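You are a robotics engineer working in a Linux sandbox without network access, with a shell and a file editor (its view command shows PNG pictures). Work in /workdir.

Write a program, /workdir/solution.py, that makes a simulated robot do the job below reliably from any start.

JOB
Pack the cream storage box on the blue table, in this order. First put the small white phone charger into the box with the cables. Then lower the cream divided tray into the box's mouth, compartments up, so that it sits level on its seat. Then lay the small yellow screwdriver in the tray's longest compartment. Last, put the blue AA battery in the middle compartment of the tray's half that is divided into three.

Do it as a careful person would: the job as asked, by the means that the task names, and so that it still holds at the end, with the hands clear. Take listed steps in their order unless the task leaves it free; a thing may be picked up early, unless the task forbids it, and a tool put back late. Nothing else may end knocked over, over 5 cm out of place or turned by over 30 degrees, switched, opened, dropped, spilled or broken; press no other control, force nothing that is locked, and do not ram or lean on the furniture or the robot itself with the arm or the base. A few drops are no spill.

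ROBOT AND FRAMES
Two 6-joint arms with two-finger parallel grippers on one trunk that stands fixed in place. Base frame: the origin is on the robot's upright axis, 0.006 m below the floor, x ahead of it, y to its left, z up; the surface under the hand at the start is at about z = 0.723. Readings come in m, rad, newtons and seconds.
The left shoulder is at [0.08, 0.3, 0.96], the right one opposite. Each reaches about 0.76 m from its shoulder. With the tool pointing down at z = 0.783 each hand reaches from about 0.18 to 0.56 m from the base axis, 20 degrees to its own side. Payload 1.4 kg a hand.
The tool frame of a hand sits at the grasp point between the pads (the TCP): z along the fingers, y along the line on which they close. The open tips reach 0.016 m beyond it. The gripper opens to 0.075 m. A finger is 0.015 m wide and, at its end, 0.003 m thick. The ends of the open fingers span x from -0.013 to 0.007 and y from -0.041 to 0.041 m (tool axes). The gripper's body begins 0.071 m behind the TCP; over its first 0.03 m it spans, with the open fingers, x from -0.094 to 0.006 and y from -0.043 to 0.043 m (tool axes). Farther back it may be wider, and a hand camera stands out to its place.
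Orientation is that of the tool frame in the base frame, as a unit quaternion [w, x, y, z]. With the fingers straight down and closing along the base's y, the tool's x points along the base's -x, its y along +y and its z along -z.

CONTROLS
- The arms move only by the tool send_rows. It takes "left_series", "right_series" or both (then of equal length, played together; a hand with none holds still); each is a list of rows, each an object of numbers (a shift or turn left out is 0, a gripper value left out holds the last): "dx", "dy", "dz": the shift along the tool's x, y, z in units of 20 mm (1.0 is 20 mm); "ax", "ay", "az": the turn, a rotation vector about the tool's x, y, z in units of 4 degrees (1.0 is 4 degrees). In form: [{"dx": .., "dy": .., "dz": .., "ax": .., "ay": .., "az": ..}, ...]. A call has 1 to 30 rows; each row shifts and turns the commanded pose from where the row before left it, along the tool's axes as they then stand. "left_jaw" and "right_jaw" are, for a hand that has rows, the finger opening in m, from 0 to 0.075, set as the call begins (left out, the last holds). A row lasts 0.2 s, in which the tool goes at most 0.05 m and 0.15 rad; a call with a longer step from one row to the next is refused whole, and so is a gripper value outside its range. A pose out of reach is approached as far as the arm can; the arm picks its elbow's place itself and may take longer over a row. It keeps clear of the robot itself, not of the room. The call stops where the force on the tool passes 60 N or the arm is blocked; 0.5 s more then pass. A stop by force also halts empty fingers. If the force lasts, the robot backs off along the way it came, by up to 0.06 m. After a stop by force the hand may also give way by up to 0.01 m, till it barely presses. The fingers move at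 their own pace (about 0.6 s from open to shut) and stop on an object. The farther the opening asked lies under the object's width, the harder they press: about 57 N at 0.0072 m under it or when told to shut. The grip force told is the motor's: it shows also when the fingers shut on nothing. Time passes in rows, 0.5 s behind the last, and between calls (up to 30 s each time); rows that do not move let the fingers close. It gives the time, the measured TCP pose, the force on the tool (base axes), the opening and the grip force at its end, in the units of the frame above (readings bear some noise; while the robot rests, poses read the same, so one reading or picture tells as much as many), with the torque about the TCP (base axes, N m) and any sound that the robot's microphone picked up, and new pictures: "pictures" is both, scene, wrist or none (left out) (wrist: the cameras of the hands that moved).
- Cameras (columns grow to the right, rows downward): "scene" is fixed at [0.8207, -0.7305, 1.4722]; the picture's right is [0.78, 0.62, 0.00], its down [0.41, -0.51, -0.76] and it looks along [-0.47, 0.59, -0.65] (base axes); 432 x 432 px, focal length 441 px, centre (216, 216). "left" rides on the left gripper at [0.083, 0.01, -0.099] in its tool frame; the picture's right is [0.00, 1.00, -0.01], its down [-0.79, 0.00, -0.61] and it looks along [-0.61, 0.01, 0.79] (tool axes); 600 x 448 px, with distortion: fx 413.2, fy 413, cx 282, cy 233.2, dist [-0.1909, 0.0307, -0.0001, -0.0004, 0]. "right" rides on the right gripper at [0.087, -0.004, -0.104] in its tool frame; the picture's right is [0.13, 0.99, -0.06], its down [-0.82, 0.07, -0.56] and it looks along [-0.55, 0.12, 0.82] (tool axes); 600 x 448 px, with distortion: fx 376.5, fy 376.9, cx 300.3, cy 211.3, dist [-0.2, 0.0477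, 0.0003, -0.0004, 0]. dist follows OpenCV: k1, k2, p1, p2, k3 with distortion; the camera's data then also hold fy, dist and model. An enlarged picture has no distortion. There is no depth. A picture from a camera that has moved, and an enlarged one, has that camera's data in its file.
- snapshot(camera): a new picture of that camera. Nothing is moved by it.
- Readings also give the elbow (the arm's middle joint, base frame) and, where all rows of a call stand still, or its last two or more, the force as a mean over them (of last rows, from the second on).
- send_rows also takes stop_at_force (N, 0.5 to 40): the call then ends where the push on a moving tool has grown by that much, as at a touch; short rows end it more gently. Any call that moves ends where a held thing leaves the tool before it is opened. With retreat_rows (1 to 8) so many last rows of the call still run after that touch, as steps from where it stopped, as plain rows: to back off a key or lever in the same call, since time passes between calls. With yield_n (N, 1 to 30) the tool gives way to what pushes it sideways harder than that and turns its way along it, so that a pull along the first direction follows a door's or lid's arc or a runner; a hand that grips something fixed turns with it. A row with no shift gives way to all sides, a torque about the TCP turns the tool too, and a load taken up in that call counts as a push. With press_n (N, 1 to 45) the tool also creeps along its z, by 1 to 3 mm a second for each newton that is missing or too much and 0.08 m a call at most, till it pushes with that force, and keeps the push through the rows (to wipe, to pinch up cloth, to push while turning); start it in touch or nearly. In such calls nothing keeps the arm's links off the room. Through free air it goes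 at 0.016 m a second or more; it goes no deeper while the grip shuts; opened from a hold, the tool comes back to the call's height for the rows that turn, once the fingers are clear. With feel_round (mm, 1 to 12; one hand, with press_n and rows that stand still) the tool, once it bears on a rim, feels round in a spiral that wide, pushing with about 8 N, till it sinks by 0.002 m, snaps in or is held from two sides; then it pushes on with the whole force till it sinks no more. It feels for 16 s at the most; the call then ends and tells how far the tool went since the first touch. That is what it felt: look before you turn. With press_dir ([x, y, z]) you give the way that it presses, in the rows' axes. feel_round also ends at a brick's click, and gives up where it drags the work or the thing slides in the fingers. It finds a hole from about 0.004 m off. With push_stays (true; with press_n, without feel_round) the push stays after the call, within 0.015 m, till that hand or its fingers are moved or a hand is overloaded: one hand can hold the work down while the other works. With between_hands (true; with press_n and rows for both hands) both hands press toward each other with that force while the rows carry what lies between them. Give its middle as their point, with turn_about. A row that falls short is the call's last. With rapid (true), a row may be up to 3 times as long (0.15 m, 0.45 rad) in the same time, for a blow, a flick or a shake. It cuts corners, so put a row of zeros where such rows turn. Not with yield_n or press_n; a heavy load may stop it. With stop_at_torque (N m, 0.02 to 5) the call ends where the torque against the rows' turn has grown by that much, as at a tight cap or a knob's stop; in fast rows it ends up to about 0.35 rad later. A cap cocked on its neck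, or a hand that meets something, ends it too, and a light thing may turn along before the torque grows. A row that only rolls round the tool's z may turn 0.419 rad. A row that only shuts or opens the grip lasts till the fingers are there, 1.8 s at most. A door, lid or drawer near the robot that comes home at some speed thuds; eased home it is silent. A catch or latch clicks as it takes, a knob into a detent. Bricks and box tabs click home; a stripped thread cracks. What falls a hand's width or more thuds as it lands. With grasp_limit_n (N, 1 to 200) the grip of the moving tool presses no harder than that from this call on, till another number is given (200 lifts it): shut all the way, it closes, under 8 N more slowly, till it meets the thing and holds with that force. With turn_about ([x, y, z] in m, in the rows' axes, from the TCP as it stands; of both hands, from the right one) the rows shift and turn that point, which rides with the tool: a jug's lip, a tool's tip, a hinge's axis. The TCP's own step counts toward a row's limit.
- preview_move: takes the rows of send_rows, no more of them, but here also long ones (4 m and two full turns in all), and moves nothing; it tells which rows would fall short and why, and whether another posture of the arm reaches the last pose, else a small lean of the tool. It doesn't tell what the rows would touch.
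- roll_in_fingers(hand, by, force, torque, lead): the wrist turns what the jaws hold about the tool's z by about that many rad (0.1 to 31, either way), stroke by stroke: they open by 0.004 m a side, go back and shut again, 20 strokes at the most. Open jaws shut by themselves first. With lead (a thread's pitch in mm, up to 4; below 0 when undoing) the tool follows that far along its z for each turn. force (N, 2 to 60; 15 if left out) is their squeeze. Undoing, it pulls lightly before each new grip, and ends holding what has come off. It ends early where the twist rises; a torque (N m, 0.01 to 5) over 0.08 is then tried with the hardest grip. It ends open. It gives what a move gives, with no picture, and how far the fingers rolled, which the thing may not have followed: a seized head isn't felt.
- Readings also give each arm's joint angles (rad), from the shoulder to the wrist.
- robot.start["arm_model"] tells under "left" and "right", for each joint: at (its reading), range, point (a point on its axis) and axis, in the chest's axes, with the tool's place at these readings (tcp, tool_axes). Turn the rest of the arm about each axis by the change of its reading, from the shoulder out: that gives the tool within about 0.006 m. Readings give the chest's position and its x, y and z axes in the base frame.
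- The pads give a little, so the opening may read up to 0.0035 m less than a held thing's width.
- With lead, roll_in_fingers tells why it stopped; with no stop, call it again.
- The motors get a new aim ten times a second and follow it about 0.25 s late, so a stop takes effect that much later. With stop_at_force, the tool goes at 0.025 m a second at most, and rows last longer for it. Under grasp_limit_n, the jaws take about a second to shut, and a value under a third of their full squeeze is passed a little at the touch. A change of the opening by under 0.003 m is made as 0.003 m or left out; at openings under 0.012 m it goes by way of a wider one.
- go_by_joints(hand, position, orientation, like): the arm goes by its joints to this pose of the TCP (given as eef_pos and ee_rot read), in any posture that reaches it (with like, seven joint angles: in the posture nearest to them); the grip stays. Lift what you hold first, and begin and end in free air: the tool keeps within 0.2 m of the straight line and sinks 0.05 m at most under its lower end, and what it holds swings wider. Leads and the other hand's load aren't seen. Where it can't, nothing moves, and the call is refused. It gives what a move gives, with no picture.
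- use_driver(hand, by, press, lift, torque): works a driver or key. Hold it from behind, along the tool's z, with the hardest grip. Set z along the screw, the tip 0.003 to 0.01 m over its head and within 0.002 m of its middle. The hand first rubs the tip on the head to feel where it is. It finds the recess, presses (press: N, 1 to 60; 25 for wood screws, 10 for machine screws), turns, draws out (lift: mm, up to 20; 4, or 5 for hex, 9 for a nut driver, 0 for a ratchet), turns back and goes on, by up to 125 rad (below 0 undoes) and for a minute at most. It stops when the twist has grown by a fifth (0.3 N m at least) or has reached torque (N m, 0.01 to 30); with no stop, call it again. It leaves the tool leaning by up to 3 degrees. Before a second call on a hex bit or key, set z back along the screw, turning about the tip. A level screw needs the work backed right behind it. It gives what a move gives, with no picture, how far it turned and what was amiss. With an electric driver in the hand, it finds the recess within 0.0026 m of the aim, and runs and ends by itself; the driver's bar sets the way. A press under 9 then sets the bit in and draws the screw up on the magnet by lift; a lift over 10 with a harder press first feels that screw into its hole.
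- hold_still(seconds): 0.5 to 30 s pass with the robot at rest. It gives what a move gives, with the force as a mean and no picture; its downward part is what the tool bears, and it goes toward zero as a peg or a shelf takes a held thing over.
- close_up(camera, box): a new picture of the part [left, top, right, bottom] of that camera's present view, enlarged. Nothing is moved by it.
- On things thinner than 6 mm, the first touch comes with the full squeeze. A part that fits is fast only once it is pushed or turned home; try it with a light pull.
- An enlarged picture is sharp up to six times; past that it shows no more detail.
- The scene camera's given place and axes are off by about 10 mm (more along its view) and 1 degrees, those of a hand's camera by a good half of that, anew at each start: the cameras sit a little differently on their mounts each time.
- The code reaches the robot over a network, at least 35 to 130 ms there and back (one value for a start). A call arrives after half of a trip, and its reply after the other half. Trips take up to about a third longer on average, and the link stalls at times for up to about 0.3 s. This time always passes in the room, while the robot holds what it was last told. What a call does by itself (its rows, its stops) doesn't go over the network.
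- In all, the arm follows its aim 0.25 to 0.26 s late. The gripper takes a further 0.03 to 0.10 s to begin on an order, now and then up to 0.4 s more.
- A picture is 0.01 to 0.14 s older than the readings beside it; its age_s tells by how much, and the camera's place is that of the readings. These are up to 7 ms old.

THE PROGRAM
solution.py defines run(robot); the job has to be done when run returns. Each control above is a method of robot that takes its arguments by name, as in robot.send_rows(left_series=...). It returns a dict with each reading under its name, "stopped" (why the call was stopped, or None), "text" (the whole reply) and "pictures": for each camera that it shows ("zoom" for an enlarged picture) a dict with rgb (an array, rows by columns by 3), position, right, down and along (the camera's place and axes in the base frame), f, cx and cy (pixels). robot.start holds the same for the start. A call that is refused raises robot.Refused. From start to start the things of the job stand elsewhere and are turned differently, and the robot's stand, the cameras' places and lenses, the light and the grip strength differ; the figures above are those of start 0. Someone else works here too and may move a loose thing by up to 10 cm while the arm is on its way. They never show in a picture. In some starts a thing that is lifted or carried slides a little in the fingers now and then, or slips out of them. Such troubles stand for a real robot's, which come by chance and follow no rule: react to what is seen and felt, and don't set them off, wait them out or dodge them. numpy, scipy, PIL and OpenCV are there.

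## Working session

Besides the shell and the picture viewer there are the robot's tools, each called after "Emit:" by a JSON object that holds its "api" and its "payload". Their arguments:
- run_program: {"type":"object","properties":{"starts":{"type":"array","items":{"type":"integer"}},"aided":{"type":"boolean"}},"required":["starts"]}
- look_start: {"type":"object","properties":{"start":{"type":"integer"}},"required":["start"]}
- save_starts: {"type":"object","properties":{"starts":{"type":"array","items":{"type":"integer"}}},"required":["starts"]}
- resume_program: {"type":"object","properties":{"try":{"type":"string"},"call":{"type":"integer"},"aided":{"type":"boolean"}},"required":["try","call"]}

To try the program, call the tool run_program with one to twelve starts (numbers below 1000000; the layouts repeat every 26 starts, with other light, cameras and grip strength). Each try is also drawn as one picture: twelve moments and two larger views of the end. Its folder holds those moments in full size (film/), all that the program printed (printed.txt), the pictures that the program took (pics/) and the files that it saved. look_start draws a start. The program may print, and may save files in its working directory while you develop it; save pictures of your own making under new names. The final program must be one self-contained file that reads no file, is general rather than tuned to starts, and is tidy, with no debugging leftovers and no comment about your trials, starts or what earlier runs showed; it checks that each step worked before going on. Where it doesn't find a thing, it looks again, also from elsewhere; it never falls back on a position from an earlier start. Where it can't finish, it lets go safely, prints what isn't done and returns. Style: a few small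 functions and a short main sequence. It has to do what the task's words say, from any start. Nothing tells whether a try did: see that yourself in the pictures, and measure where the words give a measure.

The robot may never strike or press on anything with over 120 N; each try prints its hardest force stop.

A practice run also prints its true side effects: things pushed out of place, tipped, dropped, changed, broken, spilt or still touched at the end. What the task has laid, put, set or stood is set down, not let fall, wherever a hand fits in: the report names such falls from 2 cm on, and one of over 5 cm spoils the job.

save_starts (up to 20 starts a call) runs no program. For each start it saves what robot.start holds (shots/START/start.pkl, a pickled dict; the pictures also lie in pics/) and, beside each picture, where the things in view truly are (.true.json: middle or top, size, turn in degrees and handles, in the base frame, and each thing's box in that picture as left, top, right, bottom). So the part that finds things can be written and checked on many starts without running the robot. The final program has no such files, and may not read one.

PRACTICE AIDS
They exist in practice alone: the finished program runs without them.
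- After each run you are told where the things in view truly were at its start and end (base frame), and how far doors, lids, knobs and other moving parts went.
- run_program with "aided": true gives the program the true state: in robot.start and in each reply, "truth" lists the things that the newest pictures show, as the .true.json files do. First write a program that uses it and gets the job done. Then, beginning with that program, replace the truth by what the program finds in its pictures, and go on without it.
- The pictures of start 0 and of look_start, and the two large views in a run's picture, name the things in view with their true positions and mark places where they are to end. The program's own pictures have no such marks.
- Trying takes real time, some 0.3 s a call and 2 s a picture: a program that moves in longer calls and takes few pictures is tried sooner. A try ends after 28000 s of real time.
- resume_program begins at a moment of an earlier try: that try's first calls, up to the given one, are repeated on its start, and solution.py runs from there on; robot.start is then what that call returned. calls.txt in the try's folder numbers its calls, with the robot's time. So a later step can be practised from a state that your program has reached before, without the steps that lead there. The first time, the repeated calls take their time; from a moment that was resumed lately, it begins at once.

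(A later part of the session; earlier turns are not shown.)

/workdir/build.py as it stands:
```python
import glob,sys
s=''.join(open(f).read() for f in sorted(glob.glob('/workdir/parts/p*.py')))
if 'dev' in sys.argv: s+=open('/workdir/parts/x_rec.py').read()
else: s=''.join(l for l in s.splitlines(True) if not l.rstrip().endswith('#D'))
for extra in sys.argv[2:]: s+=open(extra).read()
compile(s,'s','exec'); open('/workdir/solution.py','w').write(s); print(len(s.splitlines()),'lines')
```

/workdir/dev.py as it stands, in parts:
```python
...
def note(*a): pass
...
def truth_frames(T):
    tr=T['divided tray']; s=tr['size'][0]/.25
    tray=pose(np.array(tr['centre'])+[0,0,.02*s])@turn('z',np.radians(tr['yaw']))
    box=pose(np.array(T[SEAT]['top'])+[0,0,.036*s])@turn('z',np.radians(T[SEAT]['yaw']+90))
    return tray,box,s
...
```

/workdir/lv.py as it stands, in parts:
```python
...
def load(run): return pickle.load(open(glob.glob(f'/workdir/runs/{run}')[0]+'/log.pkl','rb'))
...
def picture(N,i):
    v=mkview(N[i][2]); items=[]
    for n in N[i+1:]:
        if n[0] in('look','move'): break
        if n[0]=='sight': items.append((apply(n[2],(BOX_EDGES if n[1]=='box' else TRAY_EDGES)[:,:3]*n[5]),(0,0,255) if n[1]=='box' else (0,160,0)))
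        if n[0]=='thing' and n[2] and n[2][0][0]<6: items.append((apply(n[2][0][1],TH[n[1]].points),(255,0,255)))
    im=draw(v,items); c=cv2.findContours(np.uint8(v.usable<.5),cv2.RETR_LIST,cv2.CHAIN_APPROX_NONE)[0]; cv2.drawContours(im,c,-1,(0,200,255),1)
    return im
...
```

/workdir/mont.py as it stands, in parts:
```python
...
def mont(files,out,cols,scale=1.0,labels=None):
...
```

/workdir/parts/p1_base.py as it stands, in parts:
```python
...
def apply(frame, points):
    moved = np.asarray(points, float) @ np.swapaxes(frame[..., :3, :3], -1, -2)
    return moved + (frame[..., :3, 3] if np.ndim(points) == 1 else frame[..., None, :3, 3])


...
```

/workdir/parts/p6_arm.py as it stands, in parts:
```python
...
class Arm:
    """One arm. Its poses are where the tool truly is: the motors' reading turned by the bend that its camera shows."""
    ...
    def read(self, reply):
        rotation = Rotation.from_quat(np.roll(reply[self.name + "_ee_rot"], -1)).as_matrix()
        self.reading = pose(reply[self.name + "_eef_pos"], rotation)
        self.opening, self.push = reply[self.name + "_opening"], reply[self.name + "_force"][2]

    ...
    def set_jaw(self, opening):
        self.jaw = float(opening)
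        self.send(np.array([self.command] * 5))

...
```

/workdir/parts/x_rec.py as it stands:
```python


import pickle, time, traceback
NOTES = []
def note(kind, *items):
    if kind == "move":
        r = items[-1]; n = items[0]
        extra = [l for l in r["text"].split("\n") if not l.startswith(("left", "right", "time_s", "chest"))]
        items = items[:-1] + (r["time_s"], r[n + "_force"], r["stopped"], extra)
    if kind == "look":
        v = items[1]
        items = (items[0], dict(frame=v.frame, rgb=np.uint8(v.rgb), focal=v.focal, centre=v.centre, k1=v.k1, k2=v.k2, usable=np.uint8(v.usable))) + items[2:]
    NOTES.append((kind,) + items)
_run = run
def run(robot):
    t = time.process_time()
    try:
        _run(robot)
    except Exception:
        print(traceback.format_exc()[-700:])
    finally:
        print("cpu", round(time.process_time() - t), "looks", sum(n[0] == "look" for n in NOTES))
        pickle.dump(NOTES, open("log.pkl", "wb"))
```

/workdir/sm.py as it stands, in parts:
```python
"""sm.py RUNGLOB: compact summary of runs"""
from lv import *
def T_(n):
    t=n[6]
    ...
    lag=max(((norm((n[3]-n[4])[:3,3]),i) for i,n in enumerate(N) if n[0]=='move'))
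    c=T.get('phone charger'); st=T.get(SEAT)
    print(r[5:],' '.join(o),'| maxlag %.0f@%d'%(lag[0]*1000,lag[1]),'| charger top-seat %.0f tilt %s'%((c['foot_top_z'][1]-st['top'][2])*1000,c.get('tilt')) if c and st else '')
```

Emit:
{"api": "run_program", "payload": {"starts": [20,22,47,38], "aided": true}}

```text
start 20: the program ran to its end; ended at 298 s after 202 calls; force stops 0; side effects: none; picture: runs/015_start20/film.png
truly, at the start (base frame, m): phone charger middle [0.463, -0.257, 0.729], turned 23.0 degrees; divided tray middle [0.45, 0.251, 0.737], turned -57.0 degrees; tray seat in the storage box's mouth top [0.482, -0.066, 0.837], turned 178.0 degrees; small screwdriver middle [0.558, -0.239, 0.723], turned 175.0 degrees; long tray compartment top [0.435, 0.204, 0.721], turned -57.0 degrees; aa battery middle [0.503, -0.348, 0.725], turned -97.0 degrees; middle tray compartment top [0.487, 0.265, 0.721], turned -57.0 degrees; blower cord middle [0.463, -0.144, 0.792]; hot air blower middle [0.478, -0.14, 0.78], turned -179.0 degrees; blower plug middle [0.437, -0.094, 0.783], turned -37.0 degrees; storage box middle [0.482, -0.066, 0.795], turned 178.0 degrees; modem middle [0.491, -0.099, 0.737], turned -92.0 degrees; coiled black cable middle [0.506, -0.054, 0.797]; coiled cable jack middle [0.541, -0.055, 0.798], turned -165.0 degrees; thin black cable middle [0.511, -0.038, 0.786]; laptop power adapter middle [0.454, -0.014, 0.795], turned 87.0 degrees
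truly, at the end (base frame, m): divided tray middle [0.48, -0.068, 0.856], turned -92.0 degrees; tray seat in the storage box's mouth top [0.482, -0.066, 0.837], turned 178.0 degrees; small screwdriver middle [0.444, -0.084, 0.845], turned 105.0 degrees; long tray compartment top [0.44, -0.098, 0.84], turned -92.0 degrees; aa battery middle [0.524, -0.062, 0.847], turned -84.0 degrees; middle tray compartment top [0.518, -0.077, 0.84], turned -92.0 degrees
truly, parts that move: blower switch slides from 0 (shut) to 9 (open) mm: -0 at the start, -0 to -0 on the way, -0 at the end
The box is packed.
cpu 30 looks 34

start 22: the program ran to its end; ended at 324 s after 201 calls; force stops 0; side effects: none; picture: runs/015_start22/film.png
truly, at the start (base frame, m): phone charger middle [0.28, -0.439, 0.743], turned 72.0 degrees; divided tray middle [0.396, 0.305, 0.752], turned -143.0 degrees; tray seat in the storage box's mouth top [0.39, -0.075, 0.852], turned 78.0 degrees; small screwdriver middle [0.465, -0.378, 0.738], turned 139.0 degrees; long tray compartment top [0.347, 0.317, 0.735], turned -143.0 degrees; aa battery middle [0.373, -0.421, 0.74], turned -116.0 degrees; middle tray compartment top [0.413, 0.27, 0.735], turned -143.0 degrees; coiled cable jack middle [0.392, -0.136, 0.812], turned 95.0 degrees; monitor power adapter middle [0.419, -0.124, 0.781], turned 170.0 degrees; first audio cable jack middle [0.426, -0.108, 0.81], turned 17.0 degrees; black audio cable middle [0.47, -0.124, 0.803]; thin black cable middle [0.413, -0.109, 0.8]; coiled black cable middle [0.398, -0.102, 0.812]; storage box middle [0.39, -0.075, 0.81], turned 78.0 degrees; hot air blower middle [0.317, -0.059, 0.795], turned 82.0 degrees; router power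 adapter middle [0.433, -0.064, 0.781], turned 169.0 degrees
truly, at the end (base frame, m): divided tray middle [0.39, -0.073, 0.872], turned 168.0 degrees; tray seat in the storage box's mouth top [0.39, -0.075, 0.852], turned 78.0 degrees; small screwdriver middle [0.37, -0.03, 0.861], turned -24.0 degrees; long tray compartment top [0.367, -0.029, 0.855], turned 168.0 degrees; aa battery middle [0.369, -0.115, 0.862], turned 160.0 degrees; middle tray compartment top [0.375, -0.11, 0.855], turned 168.0 degrees
truly, parts that move: left lid latch turns from 0 (shut) to 100 (open) degrees: 0 at the start, 0 to 0 on the way, 0 at the end; lid carry handle turns from 0 (shut) to 180 (open) degrees: -0 at the start, -0 to -0 on the way, -0 at the end; blower switch slides from 0 (shut) to 9 (open) mm: -0 at the start, -0 to -0 on the way, -0 at the end; blower fan turns from 0 (shut) to 360 (open) degrees: 0 at the start, 0 to 0 on the way, -0 at the end; right lid latch turns from 0 (shut) to 100 (open) degrees: 91.5 at the start, 91.5 to 91.5 on the way, 91.5 at the end
The box is packed.
cpu 38 looks 44

start 47: the program ran to its end; ended at 316 s after 197 calls; force stops 0; side effects: none; picture: runs/015_start47/film.png
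truly, at the start (base frame, m): phone charger middle [0.338, -0.106, 0.73], turned 71.0 degrees; divided tray middle [0.432, 0.374, 0.739], turned 173.0 degrees; tray seat in the storage box's mouth top [0.466, 0.012, 0.839], turned -1.0 degrees; small screwdriver middle [0.521, -0.226, 0.725], turned 46.0 degrees; long tray compartment top [0.405, 0.416, 0.723], turned 173.0 degrees; aa battery middle [0.415, -0.273, 0.726], turned 148.0 degrees; middle tray compartment top [0.419, 0.337, 0.723], turned 173.0 degrees; blower cord middle [0.483, 0.091, 0.795]; hot air blower middle [0.469, 0.086, 0.782], turned 3.0 degrees; black audio cable middle [0.434, -0.075, 0.79]; laptop power adapter middle [0.495, -0.04, 0.797], turned -92.0 degrees; wide paint brush middle [0.643, -0.258, 0.727], turned -90.0 degrees; monitor power adapter middle [0.424, -0.026, 0.768], turned 90.0 degrees; thin black cable middle [0.437, -0.017, 0.787]; storage box middle [0.466, 0.012, 0.797], turned -1.0 degrees; coiled cable jack middle [0.407, -0.001, 0.799], turned 16.0 degrees
truly, at the end (base frame, m): divided tray middle [0.465, 0.01, 0.858], turned 89.0 degrees; tray seat in the storage box's mouth top [0.466, 0.012, 0.839], turned -1.0 degrees; long tray compartment top [0.504, 0.041, 0.842], turned 89.0 degrees; aa battery middle [0.416, 0.018, 0.848], turned -163.0 degrees
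truly, parts that move: lid carry handle turns from 0 (shut) to 180 (open) degrees: -0 at the start, -0 to -0 on the way, -0 at the end; blower switch slides from 0 (shut) to 9 (open) mm: -0 at the start, -0 to -0 on the way, -0 at the end; blower fan turns from 0 (shut) to 360 (open) degrees: 0 at the start, 0 to 0 on the way, 0 at the end; left lid latch turns from 0 (shut) to 100 (open) degrees: 0 at the start, 0 to 0 on the way, 0 at the end; right lid latch turns from 0 (shut) to 100 (open) degrees: 93.1 at the start, 93.1 to 93.1 on the way, 93.1 at the end
The box is packed.
cpu 36 looks 41

start 38: the program ran to its end; ended at 310 s after 190 calls; force stops 0; side effects: none; picture: runs/015_start38/film.png
truly, at the start (base frame, m): phone charger middle [0.515, -0.277, 0.798], turned 61.0 degrees; divided tray middle [0.588, 0.272, 0.808], turned -16.0 degrees; tray seat in the storage box's mouth top [0.567, -0.071, 0.916], turned -3.0 degrees; small screwdriver middle [0.718, -0.341, 0.793], turned 63.0 degrees; long tray compartment top [0.609, 0.222, 0.79], turned -16.0 degrees; aa battery middle [0.615, -0.265, 0.795], turned -120.0 degrees; middle tray compartment top [0.608, 0.31, 0.79], turned -16.0 degrees; coiled cable USB plug middle [0.492, -0.163, 0.863], turned -168.0 degrees; grey cable middle [0.519, -0.159, 0.855]; black audio cable middle [0.528, -0.163, 0.862]; grey cable USB plug middle [0.551, -0.157, 0.867], turned -90.0 degrees; first audio cable jack middle [0.538, -0.114, 0.871], turned -64.0 degrees; monitor power adapter middle [0.52, -0.109, 0.84], turned 89.0 degrees; coiled cable jack middle [0.501, -0.082, 0.873], turned 15.0 degrees; thin black cable middle [0.534, -0.101, 0.86]; coiled black cable middle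 [0.539, -0.084, 0.872]
truly, at the end (base frame, m): divided tray middle [0.567, -0.068, 0.937], turned -93.0 degrees; tray seat in the storage box's mouth top [0.567, -0.071, 0.916], turned -3.0 degrees; small screwdriver middle [0.525, -0.104, 0.925], turned 105.0 degrees; long tray compartment top [0.523, -0.101, 0.919], turned -93.0 degrees; aa battery middle [0.601, -0.085, 0.927], turned 167.0 degrees; middle tray compartment top [0.608, -0.079, 0.919], turned -93.0 degrees
truly, parts that move: blower switch slides from 0 (shut) to 9 (open) mm: -0 at the start, -0 to -0 on the way, -0 at the end
The box is packed.
cpu 36 looks 37
```

```bash
cd /workdir && python - <<'EOF'
s=open('sm.py').read()
s=s.replace("    c=T.get('phone charger')","    force=max(((norm(n[7]),i) for i,n in enumerate(N) if n[0]=='move'))\n    c=T.get('phone charger')")
i=s.index("    print(r[5:]")
s=s[:i]+'''    end=''
    if c and st:
        tray,box,sc=truth_frames(T)
        end='| ch %.0f tray dz%.0f '%((c['foot_top_z'][1]-st['top'][2])*1000,(tray-box)[2,3]*1000-4*sc)+' '.join(str((apply(inv(tray),T[k]['centre'])/sc*1000).round().astype(int).tolist()) for k in ('small screwdriver','aa battery') if k in T)
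    if os.environ.get('Q'): o=[x[:60] for x in o if x[0] in '*' or x[:4] in ('SEAT','prob')]
    print(r[5:],' '.join(o),'| lag %.0f@%d F%.0f@%d'%(lag[0]*1000,lag[1],*force),end)
'''
s=s.replace("from lv import *","from lv import *\nimport os")
open('sm.py','w').write(s)
EOF
python sm.py '015*'
cat > parts/x_exp.py <<'EOF'


_follow, DROPPED, RNG = Arm.follow, [], np.random.default_rng()
def follow(self, route, pace):
    key = len(self.load)
    key = (key, round(self.load[0, 3], 4)) if key else None
    kind = None if key is None else "tray" if key[0] > 30 else "small"
    if kind in DROP and pace == 0.035 and key not in DROPPED:
        DROPPED.append(key)
        _follow(self, route[:RNG.integers(8, 27)], pace)
        note("dropping", self.load_at)
        self.set_jaw(self.opening + 0.015)
        self.set_jaw(0)
    _follow(self, route, pace)
Arm.follow = follow
DROP = ["small"]
EOF
python build.py dev parts/x_exp.py
```

```text
015_start20 s0.963/0.957/true0.964 c1.2 b1.1 43Gct13c5 c0.4 s1.0 c0.3 z-4 c1.4 (6,3) probe-8 probe-46 c-1.5 131Gt[-39 -25 -14 h90 t25]c3 L90:23/3 L61:11/5 L57:2/0 L48:2/0 L22:3/1 SEAT-0..1 s0.4 204Gst12c0 s0.5 z-0 s0.8 (3,2) s-1.7 b0.3 263Gbt0c0 b0.3 z+2 (-1,1) b-1.0 | lag 22@117 F15@214 | ch -24 tray dz-0 [18, -37, -31] [-8, 45, -29]
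015_start22 s0.970/0.972/true0.968 s0.7 b1.4 c3.9 c1.1 75Gct0c0 c0.6 z+4 (-0,1) probe-31 c-1.5 141Gt[3 0 -14 h180 t20]c1 L85:14/5 L77:5/2 L57:4/1 L45:8/2 L53:4/0 L30:10/1 L51:3/0 L16:1/0 SEAT-2..-0 s0.5 231Gst0c0 s0.3 z+2 s0.7 (-4,1) <259tray q0.90/0.34> s-1.9 b0.5 290Gbt0c0 b0.7 z-3 b1.4 (-3,-2) b-0.9 | lag 24@127 F15@208 | ch -35 tray dz1 [29, -39, -31] [12, 47, -30]
015_start38 s1.042/1.050/true1.040 c3.3 s1.4 b3.9 b1.0 c3.8 c1.3 58Gct38c5 c0.9 c1.2 z+6 (-9,-2) probe-22 c-0.6 120Gt[-42 -28 -17 h90 t45]c6 <137tray q0.93/0.17> L82:11/2 L71:3/0 L45:8/1 L58:3/0 L44:2/0 L18:3/0 SEAT-1..1 s0.8 199Gst41c15 s-0.0 s0.1 z-1 (-1,-0) s-0.4 b0.9 255Gbt38c7 b2.2 b2.2 z+2 (4,-0) b-0.6 | lag 21@106 F17@157 | ch -22 tray dz0 [37, -39, -32] [15, 34, -30]
015_start47 s0.960/0.960/true0.964 s5.1 b2.0 c0.8 s1.2 51Gct15c6 c0.9 c0.6 z+2 c2.6 (-4,5) probe-27 c-0.2 119Gt[3 0 -14 h180 t25]c1 L89:13/3 L75:2/1 L57:2/0 L47:1/0 L22:3/0 SEAT-0..1 s0.3 194Gst12c1 s0.1 s0.2 z-2 s0.7 (-4,3) s-1.9 b0.5 260Gbt0c0 b0.6 b1.1 272Gbt14c1 b0.9 z+0 b2.3 (-5,0) b-1.8 | lag 21@245 F14@248 | ch -18 tray dz-0 [24, -46, -31] [7, 51, -30]
1215 lines
```

Emit:
{"api": "run_program", "payload": {"starts": [41,42,43,44], "aided": true}}

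```text
start 41: the program ran to its end; ended at 389 s after 237 calls; force stops 0; side effects: white charger was dropped, not set down; phone charger was let fall 11 cm into its place; picture: runs/016_start41/film.png
truly, at the start (base frame, m): phone charger middle [0.354, -0.27, 0.738], turned -168.0 degrees; divided tray middle [0.472, 0.303, 0.747], turned -27.0 degrees; tray seat in the storage box's mouth top [0.441, -0.077, 0.848], turned 0.0 degrees; small screwdriver middle [0.417, -0.363, 0.734], turned -1.0 degrees; long tray compartment top [0.483, 0.254, 0.731], turned -27.0 degrees; aa battery middle [0.511, -0.41, 0.735], turned -7.0 degrees; middle tray compartment top [0.497, 0.334, 0.731], turned -27.0 degrees; coiled cable USB plug middle [0.376, -0.167, 0.799], turned -165.0 degrees; black audio cable middle [0.409, -0.166, 0.798]; grey cable middle [0.401, -0.163, 0.791]; grey cable USB plug middle [0.431, -0.159, 0.803], turned -87.0 degrees; first audio cable jack middle [0.416, -0.119, 0.806], turned -61.0 degrees; laptop power adapter middle [0.471, -0.129, 0.806], turned -91.0 degrees; thin black cable middle [0.412, -0.107, 0.796]; monitor power adapter middle [0.399, -0.115, 0.777], turned 91.0 degrees; router power adapter middle [0.46, -0.117, 0.777], turned 91.0 degrees
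truly, at the end (base frame, m): divided tray middle [0.442, -0.079, 0.868], turned -91.0 degrees; tray seat in the storage box's mouth top [0.441, -0.078, 0.848], turned 0.0 degrees; small screwdriver middle [0.4, -0.111, 0.857], turned -97.0 degrees; aa battery middle [0.481, -0.085, 0.858], turned -168.0 degrees; middle tray compartment top [0.481, -0.088, 0.851], turned -91.0 degrees
truly, parts that move: blower switch slides from 0 (shut) to 9 (open) mm: -0 at the start, -0 to -0 on the way, -0 at the end; left lid latch turns from 0 (shut) to 100 (open) degrees: 0.2 at the start, 0.2 to 0.2 on the way, 0.2 at the end; lid carry handle turns from 0 (shut) to 180 (open) degrees: -0 at the start, -0 to -0 on the way, -0 at the end; right lid latch turns from 0 (shut) to 100 (open) degrees: 86.7 at the start, 86.7 to 86.7 on the way, 86.7 at the end
Setback: it slipped out of the fingers
Setback: it slipped out of the fingers
Setback: it slipped out of the fingers
Setback: the right arm was stopped: stopped in row 2 (right hand): the held thing left the tool; the commanded pose is now the measured one
The box is packed.
cpu 44 looks 46

start 42: the program ran to its end; ended at 413 s after 258 calls; force stops 0; side effects: none; picture: runs/016_start42/film.png
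truly, at the start (base frame, m): phone charger middle [0.309, -0.316, 0.714], turned -52.0 degrees; divided tray middle [0.491, 0.225, 0.723], turned 82.0 degrees; tray seat in the storage box's mouth top [0.427, -0.095, 0.819], turned 4.0 degrees; small screwdriver middle [0.447, -0.318, 0.71], turned -65.0 degrees; long tray compartment top [0.532, 0.251, 0.707], turned 82.0 degrees; aa battery middle [0.313, -0.379, 0.711], turned 117.0 degrees; middle tray compartment top [0.455, 0.237, 0.707], turned 82.0 degrees; black audio cable middle [0.404, -0.181, 0.772]; grey cable USB plug middle [0.424, -0.174, 0.776], turned -82.0 degrees; grey cable middle [0.396, -0.179, 0.765]; thin cable USB plug middle [0.404, -0.169, 0.769], turned -147.0 degrees; first audio cable jack middle [0.406, -0.137, 0.779], turned -56.0 degrees; thin cable jack middle [0.435, -0.142, 0.77], turned -169.0 degrees; laptop power adapter middle [0.46, -0.142, 0.779], turned -86.0 degrees; thin black cable middle [0.402, -0.125, 0.769]; monitor power adapter middle [0.39, -0.134, 0.751], turned 96.0 degrees
truly, at the end (base frame, m): divided tray middle [0.428, -0.094, 0.838], turned 94.0 degrees; tray seat in the storage box's mouth top [0.427, -0.095, 0.819], turned 4.0 degrees; small screwdriver middle [0.454, -0.063, 0.828], turned -84.0 degrees; long tray compartment top [0.463, -0.061, 0.822], turned 94.0 degrees; aa battery middle [0.391, -0.084, 0.828], turned 103.0 degrees; middle tray compartment top [0.391, -0.089, 0.822], turned 94.0 degrees
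truly, parts that move: left lid latch turns from 0 (shut) to 100 (open) degrees: 0.2 at the start, 0.2 to 0.2 on the way, 0.2 at the end; blower switch slides from 0 (shut) to 8 (open) mm: -0 at the start, -0 to -0 on the way, -0 at the end; lid carry handle turns from 0 (shut) to 180 (open) degrees: -0 at the start, -0 to -0 on the way, -0 at the end; right lid latch turns from 0 (shut) to 100 (open) degrees: 95.6 at the start, 95.6 to 95.6 on the way, 95.6 at the end
Setback: it slipped out of the fingers
Setback: it slipped out of the fingers
Setback: it slipped out of the fingers
The box is packed.
cpu 42 looks 45

start 43: the program ran to its end; ended at 380 s after 226 calls; force stops 0; side effects: battery was dropped, not set down; aa battery was let fall 7 cm into its place; picture: runs/016_start43/film.png
truly, at the start (base frame, m): phone charger middle [0.314, -0.407, 0.739], turned -42.0 degrees; divided tray middle [0.464, 0.229, 0.748], turned 5.0 degrees; tray seat in the storage box's mouth top [0.466, -0.136, 0.847], turned 175.0 degrees; small screwdriver middle [0.465, -0.379, 0.734], turned -174.0 degrees; long tray compartment top [0.499, 0.194, 0.731], turned 5.0 degrees; aa battery middle [0.327, -0.316, 0.736], turned 173.0 degrees; middle tray compartment top [0.468, 0.268, 0.731], turned 5.0 degrees; blower cord middle [0.444, -0.214, 0.804]; blower plug middle [0.42, -0.162, 0.794], turned -40.0 degrees; hot air blower middle [0.459, -0.211, 0.79], turned 178.0 degrees; storage box middle [0.466, -0.136, 0.805], turned 175.0 degrees; modem middle [0.475, -0.17, 0.747], turned -95.0 degrees; coiled black cable middle [0.492, -0.125, 0.807]; laptop power adapter middle [0.441, -0.083, 0.806], turned 84.0 degrees; router power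 adapter middle [0.451, -0.096, 0.777], turned -94.0 degrees; thin cable jack middle [0.466, -0.087, 0.796], turned 1.0 degrees
truly, at the end (base frame, m): divided tray middle [0.467, -0.134, 0.867], turned 86.0 degrees; tray seat in the storage box's mouth top [0.468, -0.134, 0.847], turned 176.0 degrees; small screwdriver middle [0.513, -0.104, 0.856], turned 103.0 degrees; long tray compartment top [0.508, -0.106, 0.851], turned 86.0 degrees; aa battery middle [0.438, -0.142, 0.858], turned -98.0 degrees; middle tray compartment top [0.429, -0.124, 0.851], turned 86.0 degrees; storage box middle [0.468, -0.134, 0.805], turned 176.0 degrees
truly, parts that move: left lid latch turns from 0 (shut) to 100 (open) degrees: 0.2 at the start, 0.2 to 0.2 on the way, 0.2 at the end; blower switch slides from 0 (shut) to 9 (open) mm: -0 at the start, -0 to -0 on the way, -0 at the end; blower fan turns from 0 (shut) to 360 (open) degrees: -0 at the start, -0 to -0 on the way, -0 at the end; lid carry handle turns from 0 (shut) to 180 (open) degrees: -0 at the start, -0 to -0 on the way, -0 at the end; right lid latch turns from 0 (shut) to 100 (open) degrees: 86.7 at the start, 86.7 to 86.7 on the way, 86.7 at the end
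Setback: it slipped out of the fingers
Setback: the hand landed on something
Setback: it slipped out of the fingers
Setback: it slipped out of the fingers
The box is packed.
cpu 42 looks 43

start 44: the program ran to its end; ended at 567 s after 339 calls; force stops 0; side effects: aa battery was let fall 5 cm into its place; picture: runs/016_start44/film.png
truly, at the start (base frame, m): phone charger middle [0.415, -0.243, 0.812], turned 20.0 degrees; divided tray middle [0.447, 0.323, 0.822], turned -56.0 degrees; tray seat in the storage box's mouth top [0.465, -0.037, 0.931], turned -170.0 degrees; small screwdriver middle [0.491, -0.306, 0.807], turned -62.0 degrees; long tray compartment top [0.432, 0.271, 0.804], turned -56.0 degrees; aa battery middle [0.478, -0.386, 0.808], turned -67.0 degrees; middle tray compartment top [0.487, 0.34, 0.804], turned -56.0 degrees; blower cord middle [0.463, -0.125, 0.881]; hot air blower middle [0.478, -0.117, 0.869], turned -166.0 degrees; blower plug middle [0.423, -0.077, 0.871], turned -24.0 degrees; modem middle [0.483, -0.071, 0.821], turned -80.0 degrees; black audio cable middle [0.483, 0.063, 0.877]; grey cable USB plug middle [0.461, 0.052, 0.882], turned 103.0 degrees; grey cable middle [0.492, 0.061, 0.869]; storage box middle [0.465, -0.037, 0.885], turned -170.0 degrees; laptop power adapter middle [0.424, 0.013, 0.885], turned 99.0 degrees
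truly, at the end (base frame, m): divided tray middle [0.465, -0.038, 0.952], turned -80.0 degrees; tray seat in the storage box's mouth top [0.465, -0.037, 0.931], turned -170.0 degrees; small screwdriver middle [0.427, -0.075, 0.94], turned 81.0 degrees; long tray compartment top [0.429, -0.08, 0.934], turned -80.0 degrees; aa battery middle [0.518, -0.119, 0.941], turned 167.0 degrees; middle tray compartment top [0.508, -0.039, 0.934], turned -80.0 degrees
truly, parts that move: blower switch slides from 0 (shut) to 9 (open) mm: -0 at the start, -0 to -0 on the way, -0 at the end; blower fan turns from 0 (shut) to 360 (open) degrees: 0 at the start, 0 to 0 on the way, -0 at the end
Setback: it slipped out of the fingers
Setback: it slipped out of the fingers
Setback: it slipped out of the fingers
Setback: the battery is not between the fingers
Setback: the battery is not between the fingers
Setback: the hand landed on something
Setback: the battery is not between the fingers
Setback: the battery is not between the fingers
Setback: the battery is not between the fingers
Not done: put the battery in the tray
cpu 67 looks 68
```

```bash
cd /workdir; python sm.py '016*' | sed 's/L[0-9]*:[0-9]*\/[0-9]* //g; s/the right arm was stopped[^*]*/stopped/g' | cut -c1-1000; python - <<'EOF'
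from lv import *
ims=[];lab=[]
N=load('016_start44')
I=[i for i,n in enumerate(N) if n[0]=='dropping'][-1]
for i in range(I,len(N)):
    if N[i][0]=='look' and len(ims)<8: ims.append(picture(N,i)); lab.append(str(i))
mont(ims,'v/a.png',4,.62,lab)
EOF
```

```text
016_start41 s0.970/0.971/true0.972 s0.6 b1.4 c2.2 49Gct13c1 c0.6 c1.3 z-0 c3.1 (-7,-1) **80 it slipped out of the fingers** c3.1 c0.7 96Gt[-39 -25 -14 h90 t30]c4 <170tray q0.71/0.99> SEAT-1..2 s-0.1 179Gst0c0 s-0.1 z+0 s0.6 (-2,0) **207 it slipped out of the fingers** s0.7 215Gst39c5 s0.1 z+0 (-1,2) s-1.5 b0.5 265Gbt0c0 b0.5 z+1 b1.5 (2,0) **293 it slipped out of the fingers** b5.3 b-0.9 305Gbt26c23 b-0.0 z+130 b4.7 (-9,-1) **327 stopped** b-1.2 335Gbt25c23 b-0.4 z+121 (2,-4) b-2.1 | lag 20@251 F14@228 | ch -25 tray dz1 [34, -43, -31] [5, 40, -30]
016_start42 s0.933/0.934/true0.932 s0.9 b1.8 c5.3 c1.5 61Gct0c0 c0.2 z+1 c1.1 (-2,-0) **88 it slipped out of the fingers** c1.6 98Gct13c2 c0.6 z-0 c4.9 (-1,-3) probe0 probe-26 c0.0 171Gt[2 0 -13 h180 t30]c2 SEAT-1..3 s0.2 241Gst25c2 s0.4 z+1 s1.0 (-1,-1) **269 it slipped out of the fingers** s0.3 277Gst38c3 s0.4 z-1 (2,0) s-2.2 b1.0 327Gbt0c0 b1.3 z+1 b2.7 (1,2) **354 it slipped out of the fingers** b1.9 363Gbt0c0 b1.4 z+1 b2.7 (-1,1) b-0.3 | lag 22@140 F15@111 | ch -23 tray dz0 [31, -30, -31] [13, 39, -31]
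016_start43 s0.967/0.968/true0.964 c1.7 s0.8 b1.2 41Gct0c0 c0.2 c0.1 z+3 c1.1 (-1,-1) **72 it slipped out of the fingers** c1.4 82Gct25c3 c2.4 z+36 **94 the hand landed on something** c0.5 101Gct38c4 c3.4 c0.5 z-0 (1,2) probe-23 c-1.3 162Gt[55 25 -14 h-90 t30]c5 167Gt[55 25 -14 h-90 t30]c5 SEAT-4..-2 s0.4 247Gst0c0 s0.0 z-0 s0.8 (-2,2) **275 it slipped out of the fingers** s0.2 284Gst0c0 s0.2 z+0 s0.9 (-0,1) s-2.1 b0.2 336Gbt0c0 b0.5 z-1 b1.5 (-2,-0) **363 it slipped out of the fingers** b-1.7 | lag 24@91 F14@229 | ch -20 tray dz1 [34, -45, -31] [-10, 29, -29]
016_start44 s1.063/1.061/true1.052 c1.1 s0.8 b1.0 42Gct15c2 c0.3 z+4 c1.0 (-0,-0) **71 it slipped out of the fingers** c1.8 83Gct13c3 c0.3 z+6 c1.7 (1,-4) <111box q0.89/0.27> <115box q0.82/0.34> <120box q0.85/0.27> <125box q0.88/0.25> probe-26 c-0.8 164Gt[-43 -29 -17 h90 t35]c5 SEAT0..3 s0.1 236Gst12c0 s-0.0 z-5 s0.7 (1,-1) **267 it slipped out of the fingers** s1.6 276Gst12c0 s-0.1 s-0.1 z-0 s0.6 (2,1) s-2.3 b0.4 342Gbt0c1 b0.3 z-0 b1.5 (0,1) **372 it slipped out of the fingers** b-1.2 384Gbt25c23 b-1.1 z+145 b5.4 (-14,-3) **403 the battery is not between the fingers** b-1.8 411Gbt38c45 b-0.7 b-0.4 b2.4 425Gbt39c67 b1.3 431Gbt39c22 b0.5 z+142 (-15,-1) **448 the battery is not between the fingers** b-1.9 456Gbt14c51 b2.8 463Gbt16c20 b-1.8 469Gbt38c37 b0.2 b-0.5 z+153 **487 the hand landed on something** b-1.9 494Gbt14c53 b2.5 501Gbt16c21 b-1.8 507Gbt28c37 b-0.8 b-1.0 z+146 b4.8 (-15,2) **530 the battery is not between the fingers** b-1.8 537Gbt38c52 b-0.7 z+147 (-19,-3) **552 the batte
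```

View /workdir/v/a.png

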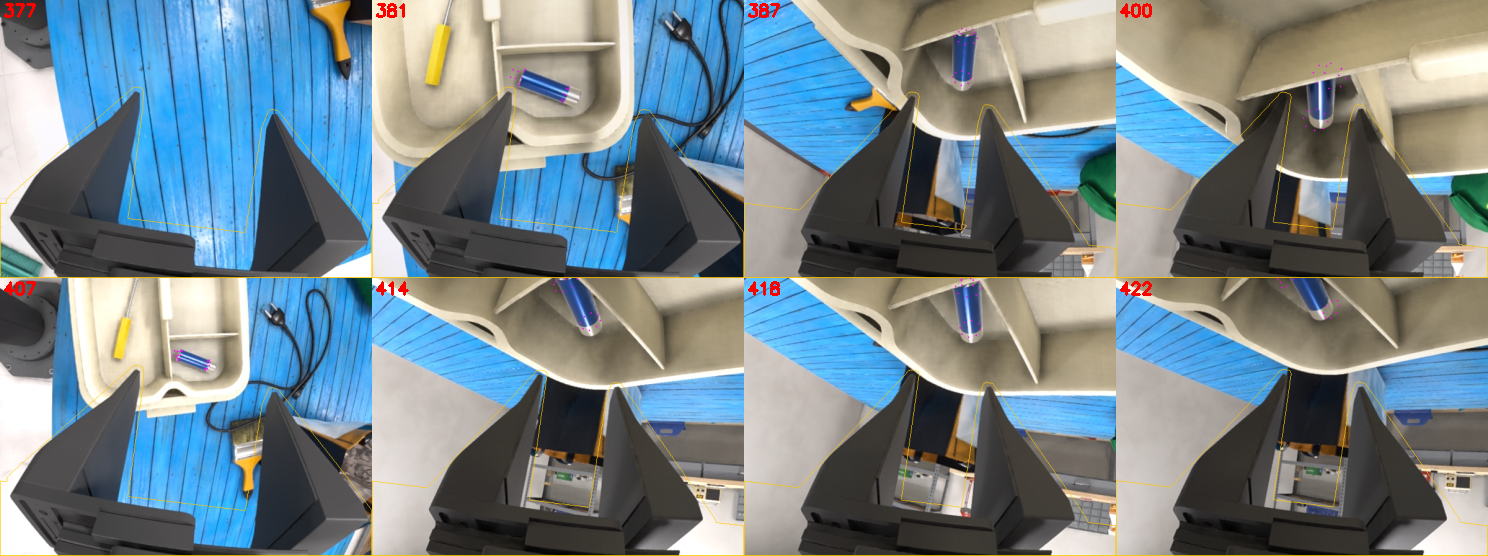

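```bash
cd /workdir && wc -l parts/*.py && cat build.py
```

```text
  111 parts/p1_base.py
   45 parts/p2_kin.py
   71 parts/p3_view.py
  104 parts/p4_model.py
  115 parts/p4b_things.py
   83 parts/p5_room.py
  183 parts/p6_arm.py
  134 parts/p7_look.py
  330 parts/p8_job.py
   73 parts/x_collect.py
   16 parts/x_exp.py
   23 parts/x_rec.py
 1288 total
import glob,sys
s=''.join(open(f).read() for f in sorted(glob.glob('/workdir/parts/p*.py')))
if 'dev' in sys.argv: s+=open('/workdir/parts/x_rec.py').read()
else: s=''.join(l for l in s.splitlines(True) if not l.rstrip().endswith('#D'))
for extra in sys.argv[2:]: s+=open(extra).read()
compile(s,'s','exec'); open('/workdir/solution.py','w').write(s); print(len(s.splitlines()),'lines')
```

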